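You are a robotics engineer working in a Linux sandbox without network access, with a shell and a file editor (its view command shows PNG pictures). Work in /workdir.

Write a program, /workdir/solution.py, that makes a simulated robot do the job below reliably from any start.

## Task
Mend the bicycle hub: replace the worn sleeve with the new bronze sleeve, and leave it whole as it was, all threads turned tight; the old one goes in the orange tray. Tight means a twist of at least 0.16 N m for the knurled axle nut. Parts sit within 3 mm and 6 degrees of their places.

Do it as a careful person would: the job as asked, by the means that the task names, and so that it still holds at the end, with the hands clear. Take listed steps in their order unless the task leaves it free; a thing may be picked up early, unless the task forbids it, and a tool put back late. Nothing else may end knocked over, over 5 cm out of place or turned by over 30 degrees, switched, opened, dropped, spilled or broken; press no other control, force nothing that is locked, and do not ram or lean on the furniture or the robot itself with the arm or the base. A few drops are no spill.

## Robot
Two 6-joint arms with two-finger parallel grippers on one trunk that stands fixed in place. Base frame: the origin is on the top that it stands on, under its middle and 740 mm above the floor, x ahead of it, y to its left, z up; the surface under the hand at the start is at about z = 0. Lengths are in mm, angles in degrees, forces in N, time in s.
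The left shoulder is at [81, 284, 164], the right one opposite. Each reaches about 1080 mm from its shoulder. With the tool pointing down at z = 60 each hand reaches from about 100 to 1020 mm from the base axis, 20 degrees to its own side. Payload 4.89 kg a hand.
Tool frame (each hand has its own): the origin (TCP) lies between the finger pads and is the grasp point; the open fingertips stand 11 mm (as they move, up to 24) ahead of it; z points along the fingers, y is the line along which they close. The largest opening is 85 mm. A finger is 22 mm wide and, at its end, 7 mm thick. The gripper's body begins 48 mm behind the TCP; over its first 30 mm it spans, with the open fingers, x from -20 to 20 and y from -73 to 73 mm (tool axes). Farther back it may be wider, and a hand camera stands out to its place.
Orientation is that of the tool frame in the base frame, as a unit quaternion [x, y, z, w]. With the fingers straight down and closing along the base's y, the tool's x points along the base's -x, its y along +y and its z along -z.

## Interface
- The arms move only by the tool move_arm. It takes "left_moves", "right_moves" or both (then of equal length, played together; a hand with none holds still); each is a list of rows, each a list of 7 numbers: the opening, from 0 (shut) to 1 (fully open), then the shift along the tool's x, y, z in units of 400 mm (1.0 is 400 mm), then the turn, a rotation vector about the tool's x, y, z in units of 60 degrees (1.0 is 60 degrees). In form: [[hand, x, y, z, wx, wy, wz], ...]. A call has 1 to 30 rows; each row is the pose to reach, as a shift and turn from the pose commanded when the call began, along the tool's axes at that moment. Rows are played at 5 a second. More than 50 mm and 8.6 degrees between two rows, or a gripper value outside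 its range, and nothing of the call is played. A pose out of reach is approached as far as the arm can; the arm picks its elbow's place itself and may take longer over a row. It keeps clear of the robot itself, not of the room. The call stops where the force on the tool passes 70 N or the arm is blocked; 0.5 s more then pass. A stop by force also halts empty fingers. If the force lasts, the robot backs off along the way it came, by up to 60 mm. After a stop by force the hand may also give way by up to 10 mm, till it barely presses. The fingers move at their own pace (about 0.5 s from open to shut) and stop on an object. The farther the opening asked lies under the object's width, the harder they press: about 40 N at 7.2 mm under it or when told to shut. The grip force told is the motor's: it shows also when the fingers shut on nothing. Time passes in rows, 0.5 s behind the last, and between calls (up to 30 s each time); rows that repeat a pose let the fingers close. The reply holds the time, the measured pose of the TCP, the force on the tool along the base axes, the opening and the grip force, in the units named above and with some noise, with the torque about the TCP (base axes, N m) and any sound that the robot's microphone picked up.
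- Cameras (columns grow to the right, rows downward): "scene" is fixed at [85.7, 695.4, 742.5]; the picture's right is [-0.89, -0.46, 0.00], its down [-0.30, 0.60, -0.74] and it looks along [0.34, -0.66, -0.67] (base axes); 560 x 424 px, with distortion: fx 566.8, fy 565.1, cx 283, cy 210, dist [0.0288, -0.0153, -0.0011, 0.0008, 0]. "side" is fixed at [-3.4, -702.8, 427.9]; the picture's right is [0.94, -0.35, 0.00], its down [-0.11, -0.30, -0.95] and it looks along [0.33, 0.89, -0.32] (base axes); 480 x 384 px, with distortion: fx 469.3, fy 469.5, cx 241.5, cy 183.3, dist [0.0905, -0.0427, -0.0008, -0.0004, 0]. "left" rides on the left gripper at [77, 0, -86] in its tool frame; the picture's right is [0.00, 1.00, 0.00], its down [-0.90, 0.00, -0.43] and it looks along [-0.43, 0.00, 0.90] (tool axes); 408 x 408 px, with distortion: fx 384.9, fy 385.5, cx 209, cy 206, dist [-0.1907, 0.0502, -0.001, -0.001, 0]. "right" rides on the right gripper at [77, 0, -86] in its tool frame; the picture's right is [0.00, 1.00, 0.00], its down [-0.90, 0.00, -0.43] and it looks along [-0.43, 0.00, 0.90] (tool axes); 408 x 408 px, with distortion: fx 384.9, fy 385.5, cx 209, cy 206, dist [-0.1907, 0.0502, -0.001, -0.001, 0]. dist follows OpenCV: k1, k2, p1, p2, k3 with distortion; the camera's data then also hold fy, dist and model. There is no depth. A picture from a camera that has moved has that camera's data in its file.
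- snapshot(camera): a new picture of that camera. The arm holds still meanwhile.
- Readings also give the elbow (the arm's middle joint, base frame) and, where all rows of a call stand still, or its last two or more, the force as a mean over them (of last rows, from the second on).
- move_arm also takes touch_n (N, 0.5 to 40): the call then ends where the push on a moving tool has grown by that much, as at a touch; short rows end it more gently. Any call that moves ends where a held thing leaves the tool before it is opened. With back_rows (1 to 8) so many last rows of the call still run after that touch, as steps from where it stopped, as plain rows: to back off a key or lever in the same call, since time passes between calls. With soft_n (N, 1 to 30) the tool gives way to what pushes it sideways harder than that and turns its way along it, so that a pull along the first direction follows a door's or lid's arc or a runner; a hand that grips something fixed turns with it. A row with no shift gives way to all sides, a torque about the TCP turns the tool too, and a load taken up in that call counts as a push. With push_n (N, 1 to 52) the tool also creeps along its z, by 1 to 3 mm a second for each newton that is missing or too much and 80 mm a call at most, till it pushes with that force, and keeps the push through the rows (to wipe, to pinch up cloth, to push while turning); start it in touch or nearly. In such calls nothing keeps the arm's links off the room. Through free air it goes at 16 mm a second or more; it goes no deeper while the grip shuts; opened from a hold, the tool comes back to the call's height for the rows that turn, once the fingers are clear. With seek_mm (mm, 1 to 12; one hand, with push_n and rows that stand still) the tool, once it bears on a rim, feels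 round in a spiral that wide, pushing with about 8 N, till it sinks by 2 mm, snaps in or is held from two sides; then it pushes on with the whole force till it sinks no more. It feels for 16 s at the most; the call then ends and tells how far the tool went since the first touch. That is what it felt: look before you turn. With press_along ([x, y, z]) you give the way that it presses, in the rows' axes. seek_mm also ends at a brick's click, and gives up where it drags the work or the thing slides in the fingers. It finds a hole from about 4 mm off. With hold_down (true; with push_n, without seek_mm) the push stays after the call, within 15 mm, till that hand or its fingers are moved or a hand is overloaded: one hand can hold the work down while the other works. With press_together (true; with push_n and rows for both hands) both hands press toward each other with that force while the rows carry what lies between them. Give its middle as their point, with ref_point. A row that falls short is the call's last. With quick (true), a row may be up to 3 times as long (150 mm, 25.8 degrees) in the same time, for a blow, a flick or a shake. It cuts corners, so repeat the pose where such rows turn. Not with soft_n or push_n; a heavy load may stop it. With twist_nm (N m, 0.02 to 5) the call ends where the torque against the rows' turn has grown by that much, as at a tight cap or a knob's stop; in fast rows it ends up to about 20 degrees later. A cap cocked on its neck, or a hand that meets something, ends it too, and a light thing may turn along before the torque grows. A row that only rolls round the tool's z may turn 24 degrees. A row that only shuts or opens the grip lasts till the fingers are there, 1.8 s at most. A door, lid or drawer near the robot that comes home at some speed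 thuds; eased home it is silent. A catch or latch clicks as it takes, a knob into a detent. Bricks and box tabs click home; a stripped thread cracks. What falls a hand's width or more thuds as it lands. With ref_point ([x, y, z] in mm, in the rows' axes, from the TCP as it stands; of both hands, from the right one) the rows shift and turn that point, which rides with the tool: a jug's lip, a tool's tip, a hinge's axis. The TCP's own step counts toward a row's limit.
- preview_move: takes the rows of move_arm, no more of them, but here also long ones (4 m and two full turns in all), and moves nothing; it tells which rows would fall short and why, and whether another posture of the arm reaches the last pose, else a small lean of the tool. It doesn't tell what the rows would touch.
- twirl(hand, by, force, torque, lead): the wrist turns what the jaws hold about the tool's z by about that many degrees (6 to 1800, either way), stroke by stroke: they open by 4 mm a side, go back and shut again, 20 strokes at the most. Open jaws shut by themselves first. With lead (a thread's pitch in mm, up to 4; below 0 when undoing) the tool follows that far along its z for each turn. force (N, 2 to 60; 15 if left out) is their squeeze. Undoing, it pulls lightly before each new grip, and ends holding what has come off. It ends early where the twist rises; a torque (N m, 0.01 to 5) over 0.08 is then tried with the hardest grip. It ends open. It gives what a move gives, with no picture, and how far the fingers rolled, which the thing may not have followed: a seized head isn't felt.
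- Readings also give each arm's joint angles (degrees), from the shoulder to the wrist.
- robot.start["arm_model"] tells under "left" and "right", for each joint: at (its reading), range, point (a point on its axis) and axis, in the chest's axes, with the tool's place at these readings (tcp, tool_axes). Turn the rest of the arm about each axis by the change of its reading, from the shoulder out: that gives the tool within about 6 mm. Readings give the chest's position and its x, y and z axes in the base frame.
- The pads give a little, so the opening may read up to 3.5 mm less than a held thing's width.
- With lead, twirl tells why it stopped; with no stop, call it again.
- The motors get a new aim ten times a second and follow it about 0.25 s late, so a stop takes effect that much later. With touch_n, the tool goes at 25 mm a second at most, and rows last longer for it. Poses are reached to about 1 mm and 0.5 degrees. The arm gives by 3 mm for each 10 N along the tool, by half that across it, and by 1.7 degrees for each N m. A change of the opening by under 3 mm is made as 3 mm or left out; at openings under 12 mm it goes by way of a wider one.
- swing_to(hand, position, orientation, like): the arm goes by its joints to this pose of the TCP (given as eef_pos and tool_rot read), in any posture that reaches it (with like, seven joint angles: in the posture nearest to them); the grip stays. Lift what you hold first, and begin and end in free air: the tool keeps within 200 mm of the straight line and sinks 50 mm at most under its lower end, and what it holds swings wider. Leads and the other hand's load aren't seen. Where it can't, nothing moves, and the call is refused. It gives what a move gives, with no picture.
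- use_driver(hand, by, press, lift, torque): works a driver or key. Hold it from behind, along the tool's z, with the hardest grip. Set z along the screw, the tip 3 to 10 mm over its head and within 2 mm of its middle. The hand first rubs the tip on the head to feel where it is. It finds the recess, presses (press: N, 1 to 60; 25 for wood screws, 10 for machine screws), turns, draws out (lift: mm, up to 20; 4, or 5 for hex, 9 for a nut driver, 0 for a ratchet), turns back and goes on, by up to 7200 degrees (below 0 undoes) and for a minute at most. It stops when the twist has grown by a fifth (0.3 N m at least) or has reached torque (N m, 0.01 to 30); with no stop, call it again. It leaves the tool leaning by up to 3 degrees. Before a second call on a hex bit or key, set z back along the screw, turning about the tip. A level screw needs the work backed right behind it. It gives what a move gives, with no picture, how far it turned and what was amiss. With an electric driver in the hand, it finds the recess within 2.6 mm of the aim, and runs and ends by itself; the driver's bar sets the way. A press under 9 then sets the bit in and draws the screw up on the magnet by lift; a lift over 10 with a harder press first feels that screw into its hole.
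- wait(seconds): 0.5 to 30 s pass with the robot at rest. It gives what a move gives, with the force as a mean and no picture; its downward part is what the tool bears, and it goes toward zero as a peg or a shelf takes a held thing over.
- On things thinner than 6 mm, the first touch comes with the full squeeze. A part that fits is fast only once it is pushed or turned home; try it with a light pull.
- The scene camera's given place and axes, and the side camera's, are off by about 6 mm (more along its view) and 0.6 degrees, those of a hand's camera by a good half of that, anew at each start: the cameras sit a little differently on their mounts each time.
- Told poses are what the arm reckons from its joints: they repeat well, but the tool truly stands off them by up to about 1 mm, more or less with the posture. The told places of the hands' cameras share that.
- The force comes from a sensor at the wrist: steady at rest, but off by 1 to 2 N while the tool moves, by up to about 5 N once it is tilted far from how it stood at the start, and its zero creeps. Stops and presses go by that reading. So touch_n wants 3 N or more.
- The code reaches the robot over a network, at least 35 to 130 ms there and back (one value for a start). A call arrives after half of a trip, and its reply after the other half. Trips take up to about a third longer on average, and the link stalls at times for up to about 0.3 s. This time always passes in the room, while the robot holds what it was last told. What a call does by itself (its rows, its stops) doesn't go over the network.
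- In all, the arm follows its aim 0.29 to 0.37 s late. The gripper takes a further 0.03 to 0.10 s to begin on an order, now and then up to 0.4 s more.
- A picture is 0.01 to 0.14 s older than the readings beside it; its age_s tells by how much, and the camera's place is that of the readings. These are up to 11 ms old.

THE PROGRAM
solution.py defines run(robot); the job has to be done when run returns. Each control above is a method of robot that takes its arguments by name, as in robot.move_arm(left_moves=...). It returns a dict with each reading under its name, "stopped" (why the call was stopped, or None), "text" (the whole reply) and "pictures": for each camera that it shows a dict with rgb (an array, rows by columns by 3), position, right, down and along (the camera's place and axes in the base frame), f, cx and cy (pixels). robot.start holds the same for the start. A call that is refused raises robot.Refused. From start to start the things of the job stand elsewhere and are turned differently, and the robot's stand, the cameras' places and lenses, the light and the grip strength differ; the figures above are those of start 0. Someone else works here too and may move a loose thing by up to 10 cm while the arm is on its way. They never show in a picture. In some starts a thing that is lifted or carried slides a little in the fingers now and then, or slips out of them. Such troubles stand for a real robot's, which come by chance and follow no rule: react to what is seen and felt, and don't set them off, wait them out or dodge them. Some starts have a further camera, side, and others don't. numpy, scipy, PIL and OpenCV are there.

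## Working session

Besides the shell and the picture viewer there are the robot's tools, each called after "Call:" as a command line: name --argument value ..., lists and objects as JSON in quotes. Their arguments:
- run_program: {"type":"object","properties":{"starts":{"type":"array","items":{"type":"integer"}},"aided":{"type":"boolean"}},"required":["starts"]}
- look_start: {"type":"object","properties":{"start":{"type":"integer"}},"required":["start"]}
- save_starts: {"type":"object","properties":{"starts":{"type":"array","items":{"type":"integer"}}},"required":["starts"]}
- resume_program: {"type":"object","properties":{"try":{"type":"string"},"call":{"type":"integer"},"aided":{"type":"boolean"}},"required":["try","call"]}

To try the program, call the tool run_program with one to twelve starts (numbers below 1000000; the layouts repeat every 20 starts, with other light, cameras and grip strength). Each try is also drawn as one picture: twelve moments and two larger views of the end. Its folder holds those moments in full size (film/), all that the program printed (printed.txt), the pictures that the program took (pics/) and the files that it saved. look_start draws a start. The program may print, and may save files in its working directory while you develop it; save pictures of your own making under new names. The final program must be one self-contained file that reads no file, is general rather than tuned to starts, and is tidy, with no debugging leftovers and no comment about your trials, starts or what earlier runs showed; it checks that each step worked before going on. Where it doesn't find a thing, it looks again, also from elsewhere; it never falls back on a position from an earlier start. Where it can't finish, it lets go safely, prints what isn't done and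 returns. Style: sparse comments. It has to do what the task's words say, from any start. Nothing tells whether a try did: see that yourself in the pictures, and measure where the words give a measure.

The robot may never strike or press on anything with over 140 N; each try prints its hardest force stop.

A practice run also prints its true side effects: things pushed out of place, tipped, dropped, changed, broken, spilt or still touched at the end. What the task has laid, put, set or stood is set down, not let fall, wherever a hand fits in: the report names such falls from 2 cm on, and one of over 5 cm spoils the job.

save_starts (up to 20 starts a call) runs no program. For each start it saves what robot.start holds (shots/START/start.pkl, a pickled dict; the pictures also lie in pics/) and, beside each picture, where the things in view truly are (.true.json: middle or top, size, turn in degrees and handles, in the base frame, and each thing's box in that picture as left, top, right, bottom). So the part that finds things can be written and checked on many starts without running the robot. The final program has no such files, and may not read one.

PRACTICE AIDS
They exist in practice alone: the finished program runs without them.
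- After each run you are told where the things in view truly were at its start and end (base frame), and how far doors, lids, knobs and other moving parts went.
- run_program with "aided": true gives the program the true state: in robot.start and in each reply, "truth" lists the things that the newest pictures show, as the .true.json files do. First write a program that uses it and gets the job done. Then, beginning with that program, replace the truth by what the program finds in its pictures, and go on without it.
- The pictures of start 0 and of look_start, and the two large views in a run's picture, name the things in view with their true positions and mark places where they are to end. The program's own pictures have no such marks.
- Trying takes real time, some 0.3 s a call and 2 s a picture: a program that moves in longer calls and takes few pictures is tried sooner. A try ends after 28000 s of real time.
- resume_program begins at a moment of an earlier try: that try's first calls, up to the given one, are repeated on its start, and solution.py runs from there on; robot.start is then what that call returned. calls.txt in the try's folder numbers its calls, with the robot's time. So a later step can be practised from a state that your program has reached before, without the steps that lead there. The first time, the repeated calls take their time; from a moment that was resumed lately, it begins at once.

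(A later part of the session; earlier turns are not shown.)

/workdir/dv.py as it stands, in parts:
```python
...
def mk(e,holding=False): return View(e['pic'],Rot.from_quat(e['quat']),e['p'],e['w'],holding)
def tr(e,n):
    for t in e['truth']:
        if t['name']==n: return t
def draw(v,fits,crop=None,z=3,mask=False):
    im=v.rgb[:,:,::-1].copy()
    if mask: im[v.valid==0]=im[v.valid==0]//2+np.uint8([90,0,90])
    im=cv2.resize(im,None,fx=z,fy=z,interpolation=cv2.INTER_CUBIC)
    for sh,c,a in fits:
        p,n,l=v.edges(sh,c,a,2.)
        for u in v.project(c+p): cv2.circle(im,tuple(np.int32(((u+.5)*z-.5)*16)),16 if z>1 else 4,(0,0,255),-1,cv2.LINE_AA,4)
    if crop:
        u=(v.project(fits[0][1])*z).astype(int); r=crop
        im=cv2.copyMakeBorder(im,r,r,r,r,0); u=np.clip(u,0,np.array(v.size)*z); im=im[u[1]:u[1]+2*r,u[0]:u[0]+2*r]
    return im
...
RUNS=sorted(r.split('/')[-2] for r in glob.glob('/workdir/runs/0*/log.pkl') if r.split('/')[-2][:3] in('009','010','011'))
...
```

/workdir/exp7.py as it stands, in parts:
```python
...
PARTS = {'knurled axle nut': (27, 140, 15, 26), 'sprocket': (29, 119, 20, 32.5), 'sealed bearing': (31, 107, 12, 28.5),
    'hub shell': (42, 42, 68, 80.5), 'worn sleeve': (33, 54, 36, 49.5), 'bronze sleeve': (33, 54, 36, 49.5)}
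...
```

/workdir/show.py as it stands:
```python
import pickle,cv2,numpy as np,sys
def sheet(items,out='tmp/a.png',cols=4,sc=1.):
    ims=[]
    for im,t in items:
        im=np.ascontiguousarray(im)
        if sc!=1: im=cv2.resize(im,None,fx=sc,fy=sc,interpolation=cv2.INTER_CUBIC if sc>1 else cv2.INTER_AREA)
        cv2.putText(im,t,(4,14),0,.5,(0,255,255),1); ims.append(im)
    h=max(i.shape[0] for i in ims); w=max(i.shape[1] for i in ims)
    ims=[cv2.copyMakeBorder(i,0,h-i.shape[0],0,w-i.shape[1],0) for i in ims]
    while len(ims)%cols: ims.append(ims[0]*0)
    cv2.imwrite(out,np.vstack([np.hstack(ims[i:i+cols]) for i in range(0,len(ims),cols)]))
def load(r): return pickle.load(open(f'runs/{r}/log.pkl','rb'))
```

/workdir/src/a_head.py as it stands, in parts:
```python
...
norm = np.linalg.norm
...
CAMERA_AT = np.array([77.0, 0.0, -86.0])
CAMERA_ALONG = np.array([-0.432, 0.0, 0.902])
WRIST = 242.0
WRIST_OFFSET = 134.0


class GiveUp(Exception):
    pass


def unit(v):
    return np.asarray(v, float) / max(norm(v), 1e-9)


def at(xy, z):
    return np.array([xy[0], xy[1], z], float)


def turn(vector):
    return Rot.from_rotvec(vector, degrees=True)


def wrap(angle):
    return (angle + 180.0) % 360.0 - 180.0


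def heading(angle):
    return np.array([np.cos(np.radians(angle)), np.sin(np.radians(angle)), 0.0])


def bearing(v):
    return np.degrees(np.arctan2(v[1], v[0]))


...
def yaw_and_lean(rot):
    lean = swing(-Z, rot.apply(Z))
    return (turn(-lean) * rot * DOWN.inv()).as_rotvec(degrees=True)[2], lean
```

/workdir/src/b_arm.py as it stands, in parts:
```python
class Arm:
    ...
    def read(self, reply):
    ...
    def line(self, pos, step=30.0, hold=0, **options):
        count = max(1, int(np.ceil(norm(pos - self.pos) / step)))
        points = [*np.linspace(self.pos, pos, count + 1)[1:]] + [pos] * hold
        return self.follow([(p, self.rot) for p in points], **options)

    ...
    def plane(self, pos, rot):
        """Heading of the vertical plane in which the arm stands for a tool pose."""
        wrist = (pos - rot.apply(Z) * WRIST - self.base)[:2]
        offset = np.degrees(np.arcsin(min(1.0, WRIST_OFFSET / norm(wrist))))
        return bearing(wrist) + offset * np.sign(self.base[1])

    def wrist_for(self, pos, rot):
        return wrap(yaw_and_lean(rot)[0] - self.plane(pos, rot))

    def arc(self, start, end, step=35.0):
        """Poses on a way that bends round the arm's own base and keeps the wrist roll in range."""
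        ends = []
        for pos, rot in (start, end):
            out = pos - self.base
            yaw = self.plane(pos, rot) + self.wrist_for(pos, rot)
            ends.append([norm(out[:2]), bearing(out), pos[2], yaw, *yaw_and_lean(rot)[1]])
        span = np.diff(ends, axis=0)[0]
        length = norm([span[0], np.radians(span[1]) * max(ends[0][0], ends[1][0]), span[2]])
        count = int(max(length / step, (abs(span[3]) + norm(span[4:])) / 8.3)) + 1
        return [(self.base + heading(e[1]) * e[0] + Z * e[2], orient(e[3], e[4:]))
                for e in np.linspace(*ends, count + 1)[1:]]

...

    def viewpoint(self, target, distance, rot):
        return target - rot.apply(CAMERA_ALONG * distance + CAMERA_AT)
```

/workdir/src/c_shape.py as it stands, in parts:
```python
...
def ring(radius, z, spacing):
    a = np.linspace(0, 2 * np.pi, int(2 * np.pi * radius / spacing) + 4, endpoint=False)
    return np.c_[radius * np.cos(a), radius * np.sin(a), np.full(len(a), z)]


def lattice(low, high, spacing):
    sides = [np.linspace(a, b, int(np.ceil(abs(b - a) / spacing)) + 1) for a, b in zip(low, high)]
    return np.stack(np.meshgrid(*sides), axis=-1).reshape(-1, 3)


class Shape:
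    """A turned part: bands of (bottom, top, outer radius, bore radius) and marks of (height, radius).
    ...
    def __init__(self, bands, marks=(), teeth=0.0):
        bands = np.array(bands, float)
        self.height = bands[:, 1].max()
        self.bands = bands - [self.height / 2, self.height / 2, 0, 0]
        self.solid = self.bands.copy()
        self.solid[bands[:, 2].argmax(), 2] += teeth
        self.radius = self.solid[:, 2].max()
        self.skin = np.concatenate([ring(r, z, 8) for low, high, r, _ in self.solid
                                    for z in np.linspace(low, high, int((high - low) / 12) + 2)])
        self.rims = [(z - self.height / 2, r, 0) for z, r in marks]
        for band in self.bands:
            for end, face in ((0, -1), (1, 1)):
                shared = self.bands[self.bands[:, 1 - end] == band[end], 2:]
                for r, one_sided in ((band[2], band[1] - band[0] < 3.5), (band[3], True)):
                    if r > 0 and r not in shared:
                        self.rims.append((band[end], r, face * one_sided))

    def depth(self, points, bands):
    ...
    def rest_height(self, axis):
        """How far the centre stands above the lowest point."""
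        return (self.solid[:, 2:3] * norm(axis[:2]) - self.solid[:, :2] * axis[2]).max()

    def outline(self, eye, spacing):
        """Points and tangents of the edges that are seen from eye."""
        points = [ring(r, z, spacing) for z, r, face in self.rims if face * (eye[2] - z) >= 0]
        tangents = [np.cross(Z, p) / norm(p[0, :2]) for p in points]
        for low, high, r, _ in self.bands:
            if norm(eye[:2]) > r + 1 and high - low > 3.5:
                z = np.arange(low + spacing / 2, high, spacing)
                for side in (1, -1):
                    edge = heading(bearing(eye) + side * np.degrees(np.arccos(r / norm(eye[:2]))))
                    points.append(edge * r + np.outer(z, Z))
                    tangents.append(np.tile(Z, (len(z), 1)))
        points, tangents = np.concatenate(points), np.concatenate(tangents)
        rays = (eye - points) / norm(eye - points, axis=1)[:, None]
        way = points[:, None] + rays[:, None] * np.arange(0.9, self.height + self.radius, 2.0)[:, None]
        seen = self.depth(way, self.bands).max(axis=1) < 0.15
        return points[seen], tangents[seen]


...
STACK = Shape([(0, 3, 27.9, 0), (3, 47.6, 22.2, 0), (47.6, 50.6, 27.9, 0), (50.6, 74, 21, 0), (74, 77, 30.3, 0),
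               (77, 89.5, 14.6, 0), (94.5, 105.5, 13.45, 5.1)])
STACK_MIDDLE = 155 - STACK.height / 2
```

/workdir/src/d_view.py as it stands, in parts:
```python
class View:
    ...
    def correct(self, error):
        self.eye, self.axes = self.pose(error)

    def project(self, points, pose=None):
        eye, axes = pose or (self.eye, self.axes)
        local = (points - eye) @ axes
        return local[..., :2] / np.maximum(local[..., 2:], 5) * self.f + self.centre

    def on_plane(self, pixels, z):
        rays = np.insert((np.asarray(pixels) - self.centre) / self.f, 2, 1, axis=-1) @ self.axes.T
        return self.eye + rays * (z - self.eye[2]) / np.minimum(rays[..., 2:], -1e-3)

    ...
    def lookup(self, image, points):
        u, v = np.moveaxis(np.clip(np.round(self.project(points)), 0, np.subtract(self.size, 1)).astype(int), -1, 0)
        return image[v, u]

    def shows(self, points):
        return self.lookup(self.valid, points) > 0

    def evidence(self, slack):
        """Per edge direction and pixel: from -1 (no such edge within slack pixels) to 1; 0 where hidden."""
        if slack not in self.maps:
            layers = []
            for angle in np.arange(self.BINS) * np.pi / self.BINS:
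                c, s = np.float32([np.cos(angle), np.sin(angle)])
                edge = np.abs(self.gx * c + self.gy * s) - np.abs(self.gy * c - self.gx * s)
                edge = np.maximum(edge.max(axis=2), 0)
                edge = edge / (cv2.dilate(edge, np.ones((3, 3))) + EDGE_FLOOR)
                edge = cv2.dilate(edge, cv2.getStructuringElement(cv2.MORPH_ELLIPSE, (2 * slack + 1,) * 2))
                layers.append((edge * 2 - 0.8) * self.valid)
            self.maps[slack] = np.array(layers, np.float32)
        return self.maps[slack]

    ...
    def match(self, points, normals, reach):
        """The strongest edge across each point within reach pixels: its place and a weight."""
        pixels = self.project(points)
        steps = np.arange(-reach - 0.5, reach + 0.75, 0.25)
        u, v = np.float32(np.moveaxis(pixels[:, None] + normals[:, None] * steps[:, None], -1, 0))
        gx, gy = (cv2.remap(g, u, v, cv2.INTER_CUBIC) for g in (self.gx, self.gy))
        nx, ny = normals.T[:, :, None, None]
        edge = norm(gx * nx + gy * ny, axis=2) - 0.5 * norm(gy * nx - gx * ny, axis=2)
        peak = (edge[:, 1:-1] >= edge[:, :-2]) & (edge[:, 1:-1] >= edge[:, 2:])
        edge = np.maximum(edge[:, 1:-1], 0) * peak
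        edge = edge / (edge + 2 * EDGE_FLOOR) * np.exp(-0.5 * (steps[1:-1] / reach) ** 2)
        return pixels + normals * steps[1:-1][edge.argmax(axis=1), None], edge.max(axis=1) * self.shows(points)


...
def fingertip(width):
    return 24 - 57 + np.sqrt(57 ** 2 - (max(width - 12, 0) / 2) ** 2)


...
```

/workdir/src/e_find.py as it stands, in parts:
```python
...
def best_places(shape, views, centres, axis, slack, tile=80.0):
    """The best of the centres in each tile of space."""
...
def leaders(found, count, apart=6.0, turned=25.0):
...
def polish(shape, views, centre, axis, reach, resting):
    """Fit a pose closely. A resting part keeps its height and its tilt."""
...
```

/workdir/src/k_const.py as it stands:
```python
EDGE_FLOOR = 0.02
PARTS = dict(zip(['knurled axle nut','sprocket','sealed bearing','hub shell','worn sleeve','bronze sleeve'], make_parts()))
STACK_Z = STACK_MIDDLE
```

```bash
cd /workdir && rm -f tmp/a.png && cat > tmp/v9.py <<'E'
import sys,time; sys.path.insert(0,'.')
from dv import *
C=pickle.load(open('tmp/cal.pkl','rb'))
def rest(part,vs,c,rad,ax):
    F=[]
    for a in ax:
        z=part.shape.rest_height(a); G=lattice(at(c,z)-[rad,rad,0],at(c,z)+[rad,rad,0],1.)
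        F+=best_places(part.shape,vs,G,a,.7)
    return sorted([polish(part.shape,vs,s.centre,s.axis,1,True) for s in leaders(F,3)],key=lambda s:-s.score)
items=[]
for r,n in (('011_start25','knurled axle nut'),('011_start45','knurled axle nut'),('011_start23','sprocket'),('011_start25','sprocket'),('011_start25','hub shell'),('011_start7','hub shell')):
    L=load(r); hub,err=C[r]; E=[e for e in L if e['tag']=='tipped '+n][-2:]; t=tr(E[-1],n); P=PARTS[n]
    vs=[mk(e) for e in E]; [v.correct(err) for v in vs]
    s=rest(P,vs,t['centre'],2,{0:[Z],180:[-Z],90:[heading(a) for a in range(0,360,10)]}[t['tilt']])[0]
    z=6 if 'nut' in n else 3 if 'spr' in n else 2
    for v in vs:
        items.append((draw(v,[(Shape([(0,.1,.1,0)]),s.centre,Z)],130,z),r[4:]))
    items.append((draw(v,[(P.shape,s.centre,s.axis)],130,z),'%d'%s.score))
sheet(items,'tmp/a.png',6)
E
python3 tmp/v9.py
```

```text
Traceback (most recent call last):
  File "/workdir/tmp/v9.py", line 17, in <module>
    items.append((draw(v,[(Shape([(0,.1,.1,0)]),s.centre,Z)],130,z),r[4:]))
                  ~~~~^^^^^^^^^^^^^^^^^^^^^^^^^^^^^^^^^^^^^^^^^^^^^
  File "/workdir/dv.py", line 14, in draw
    p,n,l=v.edges(sh,c,a,2.)
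          ~~~~~~~^^^^^^^^^^^
  File "<string>", line 72, in edges
  File "<string>", line 65, in outline
ValueError: zero-size array to reduction operation maximum which has no identity
```

View /workdir/tmp/a.png

```text
The path /workdir/tmp/a.png does not exist. Please provide a valid path.
```

```bash
cd /workdir && sed -i 's/Shape(\[(0,.1,.1,0)\])/None/' tmp/v9.py && sed -i 's/    for sh,c,a in fits:/    for sh,c,a in fits:\n        if sh is None: continue/' dv.py && python3 tmp/v9.py
```

```text
(no output)
```

View /workdir/tmp/a.png

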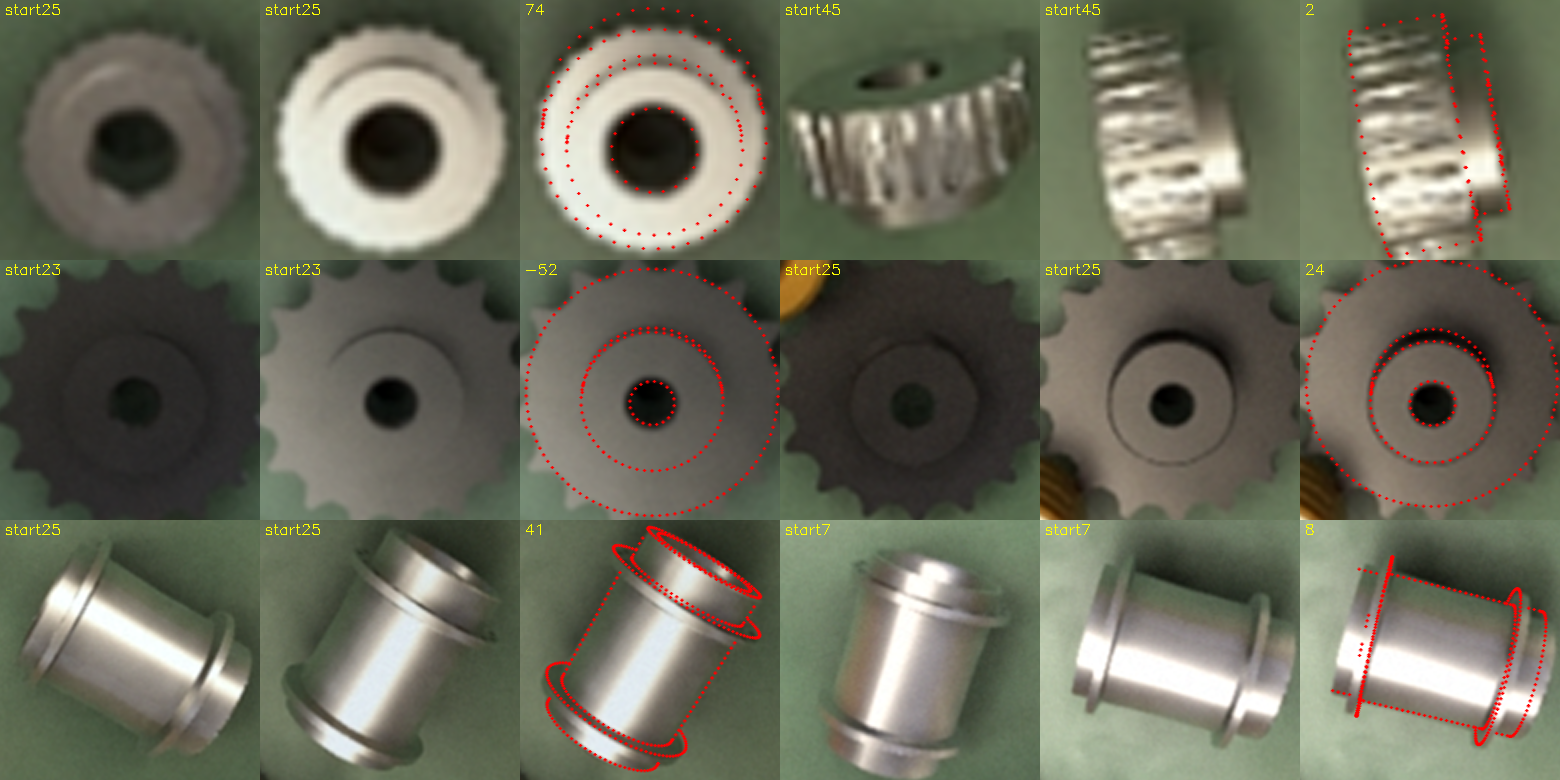

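```bash
cd /workdir && rm -f tmp/a.png && cat > tmp/v10.py <<'E'
import sys,time; sys.path.insert(0,'.')
from dv import *
import itertools
C=pickle.load(open('tmp/cal.pkl','rb'))
items=[]
for r in ('011_start25','011_start7'):
    L=load(r); hub,err=C[r]; h=at(hub,0)
    for e in [e for e in L if e['tag'].startswith('bare')][:3 if r[-1]=='5' else 2]:
        v=mk(e); v.correct(err); z=2
        im=cv2.resize(v.rgb[:,:,::-1],None,fx=z,fy=z,interpolation=cv2.INTER_CUBIC)
        def ln(a,b): cv2.line(im,*[tuple(np.int32((v.project(h+p)+.5)*z)) for p in (a,b)],(0,255,255),1)
        for lo,hi in (((-45,-60,0),(45,60,8)),((-22,-22,8),(22,22,32)),((20,-9,34),(70,9,38))):
            P=np.array(list(itertools.product(*zip(lo,hi))),float)
            for a in P:
                for b in P:
                    if (a!=b).sum()==1: ln(a,b)
        for rr,zz in ((17.5,52),(23,42),(5,149),(8.5,58)):
            R=ring(rr,zz,2)
            for a,b in zip(R[::2],R[1::2]): ln(a,b)
        u=(v.project(h+Z*60)*z).astype(int); im=cv2.copyMakeBorder(im,300,300,300,300,0)[u[1]+20:u[1]+580,u[0]+50:u[0]+550]
        items.append((im,e['tag']))
sheet(items[:3],'tmp/a.png',3)
E
python3 tmp/v10.py
```

```text
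(no output)
```

View /workdir/tmp/a.png

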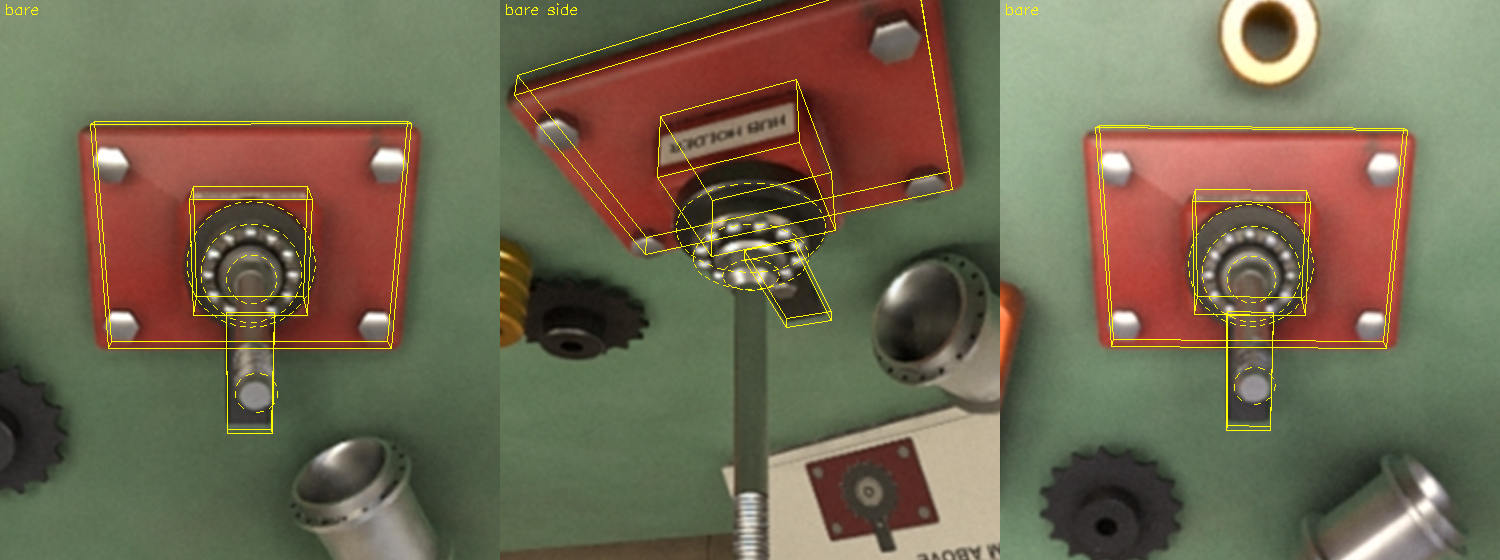

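```bash
cd /workdir && python3 - <<'E'
s=open('src/c_shape.py').read()
s=s.replace("""                for r, one_sided in ((band[2], band[1] - band[0] < 3.5), (band[3], True)):
                    if r > 0 and r not in shared:
                        self.rims.append((band[end], r, face * one_sided))
""","""                for r, limit in ((band[2], -0.5 if band[1] - band[0] < 3.5 else -1), (band[3], 0)):
                    if r > 0 and r not in shared:
                        self.rims.append((band[end], r, face, limit))
""")
s=s.replace("[(z - self.height / 2, r, 0) for z, r in marks]","[(z - self.height / 2, r, 1, -1) for z, r in marks]")
s=s.replace("for z, r, face in self.rims if face * (eye[2] - z) >= 0]","for z, r, face, limit in self.rims if face * unit(eye - Z * z)[2] >= limit]")
s+='''HOLDER_POST = Shape([(0, 10, 22.5, 0), (10, 20, 17.5, 0), (20, 26, 8.5, 0), (26, AXLE_TOP - 32, 5, 0)])

'''
open('src/c_shape.py','w').write(s)
s=open('src/a_head.py').read()
s=s.replace("WRIST_OFFSET = 134.0\n","WRIST_OFFSET = 134.0\nAXLE_TOP = 149.0\nPITCH = 1.5\nTIGHT = 0.26\nEDGE_FLOOR = 0.012\n")
s=s.replace('''class GiveUp(Exception):
    pass
''','''class GiveUp(Exception):
    pass


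class Slipped(Exception):
    pass


class Blocked(Exception):
    pass
''')
open('src/a_head.py','w').write(s)
s=open('src/d_view.py').read()
s=s.replace("(edge * 2 - 0.8) * self.valid","(edge * 1.7 - 0.55) * self.valid").replace("from -1 (no such edge within slack pixels) to 1; 0 where hidden","up to about 1 for an edge within slack pixels, below 0 for none")
s=s.replace("edge / (edge + 2 * EDGE_FLOOR)","edge / (edge + 3 * EDGE_FLOOR)")
open('src/d_view.py','w').write(s)
s=open('src/b_arm.py').read()
a=s.index("    def wrist_for"); b=s.index("    def arc")
s=s[:a]+'''    def wrist_joints(self, pos, rot):
        """Points along the wrist for a tool pose, and the angle of its last joint."""
        across = heading(self.plane(pos, rot) + 90)
        link = unit(np.cross(across, rot.apply(Z)))
        centre = pos - rot.apply(Z) * WRIST
        points = [centre + link * a + across * b for a, b in ((0, 0), (50, 0), (100, 0), (100, 65), (100, 130))]
        return np.array(points), bearing(rot.inv().apply(link))

    def suits(self, pos, rot):
        """A quick guess at whether a pose is comfortably in reach."""
        points, roll = self.wrist_joints(pos, rot)
        near, far = norm((points[2] - self.base)[:2]), norm(points[-1] - self.base - Z * 163)
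        return abs(roll) < 160 and near > 175 and far < 800

'''+s[b:]
s=s.replace("yaw = self.plane(pos, rot) + self.wrist_for(pos, rot)\n            ends.append([norm(out[:2]), bearing(out), pos[2], yaw, *yaw_and_lean(rot)[1]])",
"plane, (yaw, lean) = self.plane(pos, rot), yaw_and_lean(rot)\n            ends.append([norm(out[:2]), bearing(out), pos[2], plane + wrap(yaw - plane), *lean])")
s=s.replace('''    def viewpoint(self, target, distance, rot):
        return target - rot.apply(CAMERA_ALONG * distance + CAMERA_AT)

''','')
open('src/b_arm.py','w').write(s)
E
sed -i '/^EDGE_FLOOR/d' src/k_const.py
cat > src/f_bench.py <<'E'

Box = namedtuple('Box', 'centre yaw half')


def box_distance(points, box):
    beyond = np.abs((points - box.centre) @ turn(Z * box.yaw).as_matrix()) - box.half
    return norm(np.maximum(beyond, 0), axis=-1) + np.minimum(beyond.max(axis=-1), 0)


def is_green(hsv):
    return (hsv[..., 0] > 66) & (hsv[..., 0] < 175) & (hsv[..., 1] > 0.07)


def is_red(hsv):
    return (wrap(hsv[..., 0]) > -15) & (wrap(hsv[..., 0]) < 13) & (hsv[..., 1] > 0.25)


def is_orange(hsv):
    return (hsv[..., 0] > 12.5) & (hsv[..., 0] < 30) & (hsv[..., 1] > 0.45) & (hsv[..., 2] > 0.3)


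def rectangle(points):
    """Centre, heading of the short side, and (short, long) size of the rectangle round some points."""
    centre, size, yaw = cv2.minAreaRect(np.float32(points[:, :2]))
    return at(centre, 0), yaw + 90 * (size[0] > size[1]), np.sort(size)


class Bench:
    """What stands on the table, as far as it has been seen."""
    CELL = 4.0
    CELLS = np.stack(np.meshgrid(np.arange(-200, 900, CELL), np.arange(-700, 900, CELL), [0.0], indexing='ij'),
                     axis=-1)[:, :, 0]

    def __init__(self, parts, bases):
        self.parts, self.bases = parts, bases
        self.seen = np.zeros(self.CELLS.shape[:2], bool)
        self.green = self.seen.copy()
        self.hub = self.tray = self.leaflet = None
        self.holder, self.avoided = [], []

    def note_table(self, view):
        shown = view.shows(self.CELLS) & (norm(self.CELLS - view.eye, axis=-1) < 1.5 * view.eye[2])
        self.seen |= shown
        self.green |= shown & is_green(view.lookup(view.hsv, self.CELLS))

    def cell_values(self, image, points):
        index = np.round((points[:, :2] - self.CELLS[0, 0, :2]) / self.CELL).astype(int)
        return image[tuple(np.clip(index, 0, np.subtract(image.shape, 1)).T)]

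    def on_table(self, points):
        solid = cv2.morphologyEx(np.uint8(self.green), cv2.MORPH_OPEN, np.ones((9, 9)))
        inside = cv2.fillConvexPoly(np.zeros_like(solid), cv2.convexHull(cv2.findNonZero(solid)), 1)
        return self.cell_values(inside, points) > 0

    def hub_guesses(self, views):
        found = []
        for view in views:
            red = np.uint8(view.shows(self.CELLS) & is_red(view.lookup(view.hsv, self.CELLS)))
            red = cv2.blur(np.float32(red), (25, 25)) > 0.1
            centres = self.CELLS[red & view.shows(self.CELLS + Z * 155)] + Z * STACK_MIDDLE
            if len(centres):
                found += [polish(STACK, [view], s.centre, Z, 4, True)
                          for s in leaders(best_places(STACK, [view], centres, Z, 2.0, 50), 2)]
        return [at(s.centre, 0) for s in leaders(found, 3, apart=30) if s.quality > 0.2]

    def note_holder(self, views):
        cells = lattice(self.hub + [-100, -100, 10], self.hub + [100, 100, 10], 2)
        red = sum(view.shows(cells) & is_red(view.lookup(view.hsv, cells)) for view in views) > 1
        green = sum(view.shows(cells) & is_green(view.lookup(view.hsv, cells)) for view in views) > 0
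        plate = cells[red & ~green & (norm(cells - self.hub, axis=1) < 82)]
        yaw = (rectangle(plate)[1] + 90) % 180 - 90 if len(plate) > 200 else 0.0
        pieces = [((0, 0, 5), (45, 64, 5)), ((0, 0, 21), (22, 24, 11)), ((45, 0, 38), (25, 9, 5))]
        pieces += [((x, y, 13), (7, 7, 3)) for x in (-33, 33) for y in (-52, 52)]
        self.holder = [Box(self.hub + turn(Z * yaw).apply(centre), yaw, half) for centre, half in pieces]

    def note_tray(self, views):
        """Update the tray's place from the view that shows it best; False if none shows it whole."""
        found = []
        for view in views:
            orange = np.uint8(is_orange(view.hsv) & (view.valid > 0))
            for outline in cv2.findContours(orange, cv2.RETR_EXTERNAL, cv2.CHAIN_APPROX_SIMPLE)[0]:
                middle = view.on_plane(outline[:, 0].mean(axis=0), 28)
                scale = view.scale(middle)
                if cv2.contourArea(outline) < 6000 * scale ** 2:
                    continue
                blob = cv2.drawContours(np.zeros_like(orange), [outline], -1, 1, -1)
                disc = cv2.getStructuringElement(cv2.MORPH_ELLIPSE, (int(22 * scale) * 2 + 1,) * 2)
                pixels = cv2.findNonZero(cv2.morphologyEx(blob, cv2.MORPH_OPEN, disc))
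                if pixels is not None:
                    centre, yaw, size = rectangle(view.on_plane(pixels[:, 0], 28))
                    found.append((np.abs(size - [110, 130]).sum(), Box(centre + Z * 15, yaw, (57, 67, 15))))
        miss, tray = min(found, key=lambda item: item[0], default=(np.inf, None))
        if miss < 30:
            self.tray = tray
        return miss < 30

    def note_leaflet(self):
        """Fit the line of the leaflet's foot to the near edge of what hides the table beyond the hub."""
        hidden = self.seen & ~self.green & (self.distance(self.CELLS + Z * 5, leaflet=False) > 10)
        hidden = cv2.morphologyEx(np.uint8(hidden), cv2.MORPH_OPEN, np.ones((3, 21))) > 0
        front = np.zeros_like(hidden)
        front[2:] = hidden[2:] & ~hidden[1:-1] & self.green[:-2]
        points = self.CELLS[front & (self.CELLS[..., 0] > self.hub[0] + 50)]
        lines = []
        for yaw in np.arange(-45, 45.1, 1.0):
            depths = points @ heading(yaw)
            lines += [((np.abs(depths - d) < 4).sum() - d / 8, yaw, d) for d in np.unique(np.round(depths / 2) * 2)]
        if not lines:
            return False
        _, yaw, depth = max(lines)
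        along = np.sort(points[np.abs(points @ heading(yaw) - depth) < 5] @ heading(yaw + 90))
        along = max(np.split(along, np.nonzero(np.diff(along) > 120)[0] + 1), key=len)
        low, high = min(along[0], along[-1] - 425), max(along[-1], along[0] + 425)
        foot = heading(yaw) * (depth - 4) + heading(yaw + 90) * (low + high) / 2
        self.leaflet = Box(foot + heading(yaw) * 100 + Z * 135, yaw, (100, (high - low) / 2 + 4, 135))
        return along[-1] - along[0] > 380

    def in_tray(self, point):
        return box_distance(at(point, 15), self.tray) < -15 and point[2] < 30

    def floor(self, points):
        """Height of the flat surface under each point."""
        flat = points * [1, 1, 0]
        height = 10.0 * (box_distance(flat + Z * 5, self.holder[0]) < 0)
        return height + 4.0 * (box_distance(flat + Z * 15, self.tray) < -4)

    def on_axle(self, part):
        return part.centre is not None and norm((part.centre - self.hub)[:2]) < 5 and part.tilt < 10

    def distance(self, points, skip=(), leaflet=True):
        """Distance of points from everything but the table top and the parts to skip."""
        gaps = [box_distance(points, box) for box in self.holder + self.avoided]
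        gaps += [np.maximum(norm((points - base)[..., :2], axis=-1) - radius, points[..., 2] - height)
                 for base, radius, height in [(0, 58, 140)] + [(base, 80, 230) for base in self.bases]]
        gaps += [part.shape.distance(points, part.centre, part.axis) for part in self.parts
                 if part.centre is not None and part not in skip]
        if self.hub is not None:
            gaps.append(HOLDER_POST.distance(points, self.hub + Z * (AXLE_TOP + 32) / 2, Z))
        if self.tray is not None:
            hollow = Box(self.tray.centre + Z * 89, self.tray.yaw, (45, 55, 100))
            gaps.append(np.maximum(box_distance(points, self.tray), -box_distance(points, hollow)))
        if self.leaflet is not None and leaflet:
            depth = (points - self.leaflet.centre) @ heading(self.leaflet.yaw) + self.leaflet.half[0]
            gaps.append(np.maximum(box_distance(points, self.leaflet), 0.45 * points[..., 2] - 0.89 * depth))
            gaps.append(self.back - points[..., 0])
        return np.min(gaps, axis=0)

    @property
    def back(self):
        """The wall is taken to stand right behind the farthest thing seen on the table."""
        return max(self.CELLS[self.green.any(axis=1), 0, 0].max(), self.leaflet.centre[0] + 130)

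    def free_spots(self, part):
        """Places on the table to set a part down, the best first."""
        spots = lattice(self.hub + [-200, -360, 0], self.hub + [320, 360, 0], 16)
        bare = cv2.distanceTransform(np.uint8(cv2.morphologyEx(np.uint8(self.green), cv2.MORPH_CLOSE,
                                                               np.ones((15, 15)))), cv2.DIST_L2, 5) * self.CELL
        room = np.minimum(self.distance(spots + Z * 5, [part]), self.cell_values(bare, spots)) - part.shape.radius
        room = np.minimum(room, norm(spots - self.bases[0], axis=1) - 235)
        room = np.minimum(room, norm(spots, axis=1) - 130)
        order = np.argsort(norm(spots - self.hub, axis=1) - 8 * np.minimum(room, 65))
        chosen = []
        for spot in spots[order][room[order] > 15]:
            if all(norm(spot - other) > 45 for other in chosen):
                chosen.append(spot)
        return chosen[:12]


def hand_model(width):
    """Spheres (x, y, z, radius) that stand for the gripper and its camera, in tool axes."""
    tip, y = fingertip(width), width / 2
    finger = np.concatenate([lattice((-11, y, tip - 37), (11, y, tip), 3.2),
                             lattice((-11, y + 7, tip - 37), (11, y + 7, tip), 8),
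                             lattice((-9, y + 15, tip - 30), (9, y + 15, tip - 6), 9)])
    spheres = [np.insert(finger, 3, 0, axis=1)]
    for share in np.linspace(0, 1, 4):
        outer = (1 - share) * (y + 17) + share * 64
        z = (1 - share) * (tip - 38) - share * 58
        spheres.append(np.insert(lattice((-11, y * (1 - share) + 14, z), (11, outer, z), 12), 3, 9, axis=1))
    spheres.append(np.insert(lattice((-10, 0, -74), (10, 62, -60), 16), 3, 12, axis=1))
    spheres = np.concatenate(spheres)
    body = [(0, 0, -100, 44), (0, 0, -130, 44), (-42, 0, -105, 24), (50, 0, -105, 16), (83, 0, -99, 27),
            (0, 0, -170, 46), (0, 0, -205, 50)]
    return np.concatenate([spheres, spheres * [1, -1, 1, 1], body])

E
cat > tmp/v11.py <<'E'
import sys,time; sys.path.insert(0,'.')
from dv import *
exec(open('src/f_bench.py').read())
C=pickle.load(open('tmp/cal.pkl','rb')); items=[]
for r in RUNS[int(sys.argv[1])::2]:
    L=load(r); hub,err=C[r]; T={t['name']:t for e in L[::-1] for t in e['truth']}
    B=Bench([],[np.array([60,420.,0]),np.array([60,-420.,0])]); vs=[mk(e) for e in L if e['tag']=='survey']
    t0=time.time(); g=B.hub_guesses(vs); t1=time.time()-t0
    cs=[mk(e) for e in L if e['tag']=='calib']
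    for v in vs+cs: v.correct(err); B.note_table(v)
    B.hub=at(hub,0); B.note_holder(vs+cs); ok=B.note_tray(vs); ok2=B.note_leaflet()
    tt=T['orange tray']; lf=T['hub leaflet']; a=lf['yaw']+90
    d=B.leaflet.centre-lf['centre'] if B.leaflet else np.zeros(3)
    print(r,'hub',[round(norm(x-B.hub),1) for x in g],round(t1,1),'yaw %.1f'%B.holder[0].yaw,'tray',ok,(B.tray.centre[:2]-tt.get('top',tt.get('centre'))[:2]).round(1),round((B.tray.yaw-tt['yaw'])%180-90,1),'leaf',ok2,B.leaflet and (round(d@heading(a)),round(d@heading(a+90)),round(B.leaflet.half[1]),round(B.leaflet.yaw-a)))
    items.append((np.dstack([B.seen*80,B.green*200,B.seen*80]).astype(np.uint8)[::-1,::-1],r))
if sys.argv[1]=='0': sheet(items,'tmp/a.png',4)
E
rm -f tmp/a.png; export OMP_NUM_THREADS=1; python3 tmp/v11.py 0 > tmp/o0.txt & python3 tmp/v11.py 1 > tmp/o1.txt; wait; cat tmp/o0.txt tmp/o1.txt | sed 's/np.float64//g'
```

```text
009_start0 hub [(5.1)] 2.3 yaw 0.0 tray True [2.4 1.8] -0.1 leaf False (4, -32, 249, -1)
010_start1 hub [(2.7)] 1.7 yaw 0.0 tray True [0.4 2.1] -0.0 leaf True (2, -16, 237, 0)
010_start11 hub [(4.3)] 1.8 yaw 0.0 tray True [-0.3 -0.4] 0.0 leaf True (4, -9, 228, 0)
010_start2 hub [(2.6)] 2.3 yaw 0.0 tray True [-1.3  1.9] 0.7 leaf False (6, 21, 243, 0)
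010_start4 hub [(8.9)] 1.5 yaw 0.0 tray True [ 1.4 -0.8] -0.4 leaf False (6, 30, 247, 1)
010_start6 hub [(1.0)] 1.6 yaw 0.0 tray True [-1.2 -0.5] 0.2 leaf True (3, 0, 219, 0)
010_start8 hub [(3.2)] 2.7 yaw 0.0 tray True [-0.6  1.7] -0.2 leaf True (4, 0, 219, -1)
011_start2 hub [(2.5)] 2.6 yaw 0.0 tray True [-0.9  1.1] 0.7 leaf True (8, 13, 235, 0)
011_start25 hub [(5.8)] 2.5 yaw 0.0 tray True [ 0.7 -0.1] 0.0 leaf False (-438, -636, 429, 25)
011_start4 hub [(9.1)] 1.8 yaw 0.0 tray True [ 3.3 -1.4] -0.8 leaf False (9, 36, 253, 0)
011_start45 hub [(2.5)] 2.2 yaw 0.0 tray True [0.8 0.5] -0.2 leaf False (5, -34, 251, 0)
011_start7 hub [(1.3)] 1.8 yaw 0.0 tray True [6.9 6.1] 0.9 leaf False (7, 27, 247, 0)
009_start13 hub [(4.6)] 3.2 yaw 0.0 tray True [2.4 1.4] -0.2 leaf False (-130, -484, 429, 57)
010_start10 hub [(2.9)] 2.6 yaw 0.0 tray True [ 1.6 11.3] 0.1 leaf False (6, 51, 274, 0)
010_start12 hub [(7.9)] 2.2 yaw 0.0 tray True [ 1.  -0.1] -0.2 leaf False (7, 34, 254, 0)
010_start3 hub [(4.3)] 2.1 yaw 0.0 tray True [ 1.2 -1.7] -0.1 leaf False (-6, -81, 428, 50)
010_start5 hub [(2.5)] 2.3 yaw 0.0 tray True [1.5 0.5] 0.1 leaf False (-382, -614, 426, 25)
010_start7 hub [(0.8)] 1.7 yaw 0.0 tray True [5.3 7.3] 0.5 leaf False (7, 21, 240, 0)
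010_start9 hub [(2.1)] 2.3 yaw 0.0 tray True [2.  0.2] -0.2 leaf True (7, -21, 234, 0)
011_start23 hub [(3.1)] 2.3 yaw 0.0 tray True [2.3 1.8] 0.2 leaf False (11, -34, 279, 0)
011_start3 hub [(5.5)] 2.2 yaw 0.0 tray True [ 2.3 -1.8] -0.1 leaf False (-6, -70, 421, 50)
011_start43 hub [(4.2)] 2.7 yaw 0.0 tray True [1.5 0.7] -0.1 leaf False (8, -51, 269, 1)
011_start5 hub [(2.5)] 2.6 yaw -1.5 tray True [ 0.9 -1.2] -0.1 leaf False (-385, -612, 426, 25)
011_start9 hub [(2.4)] 2.5 yaw 0.0 tray True [2.7 0.3] 0.0 leaf True (7, -17, 234, 0)
```

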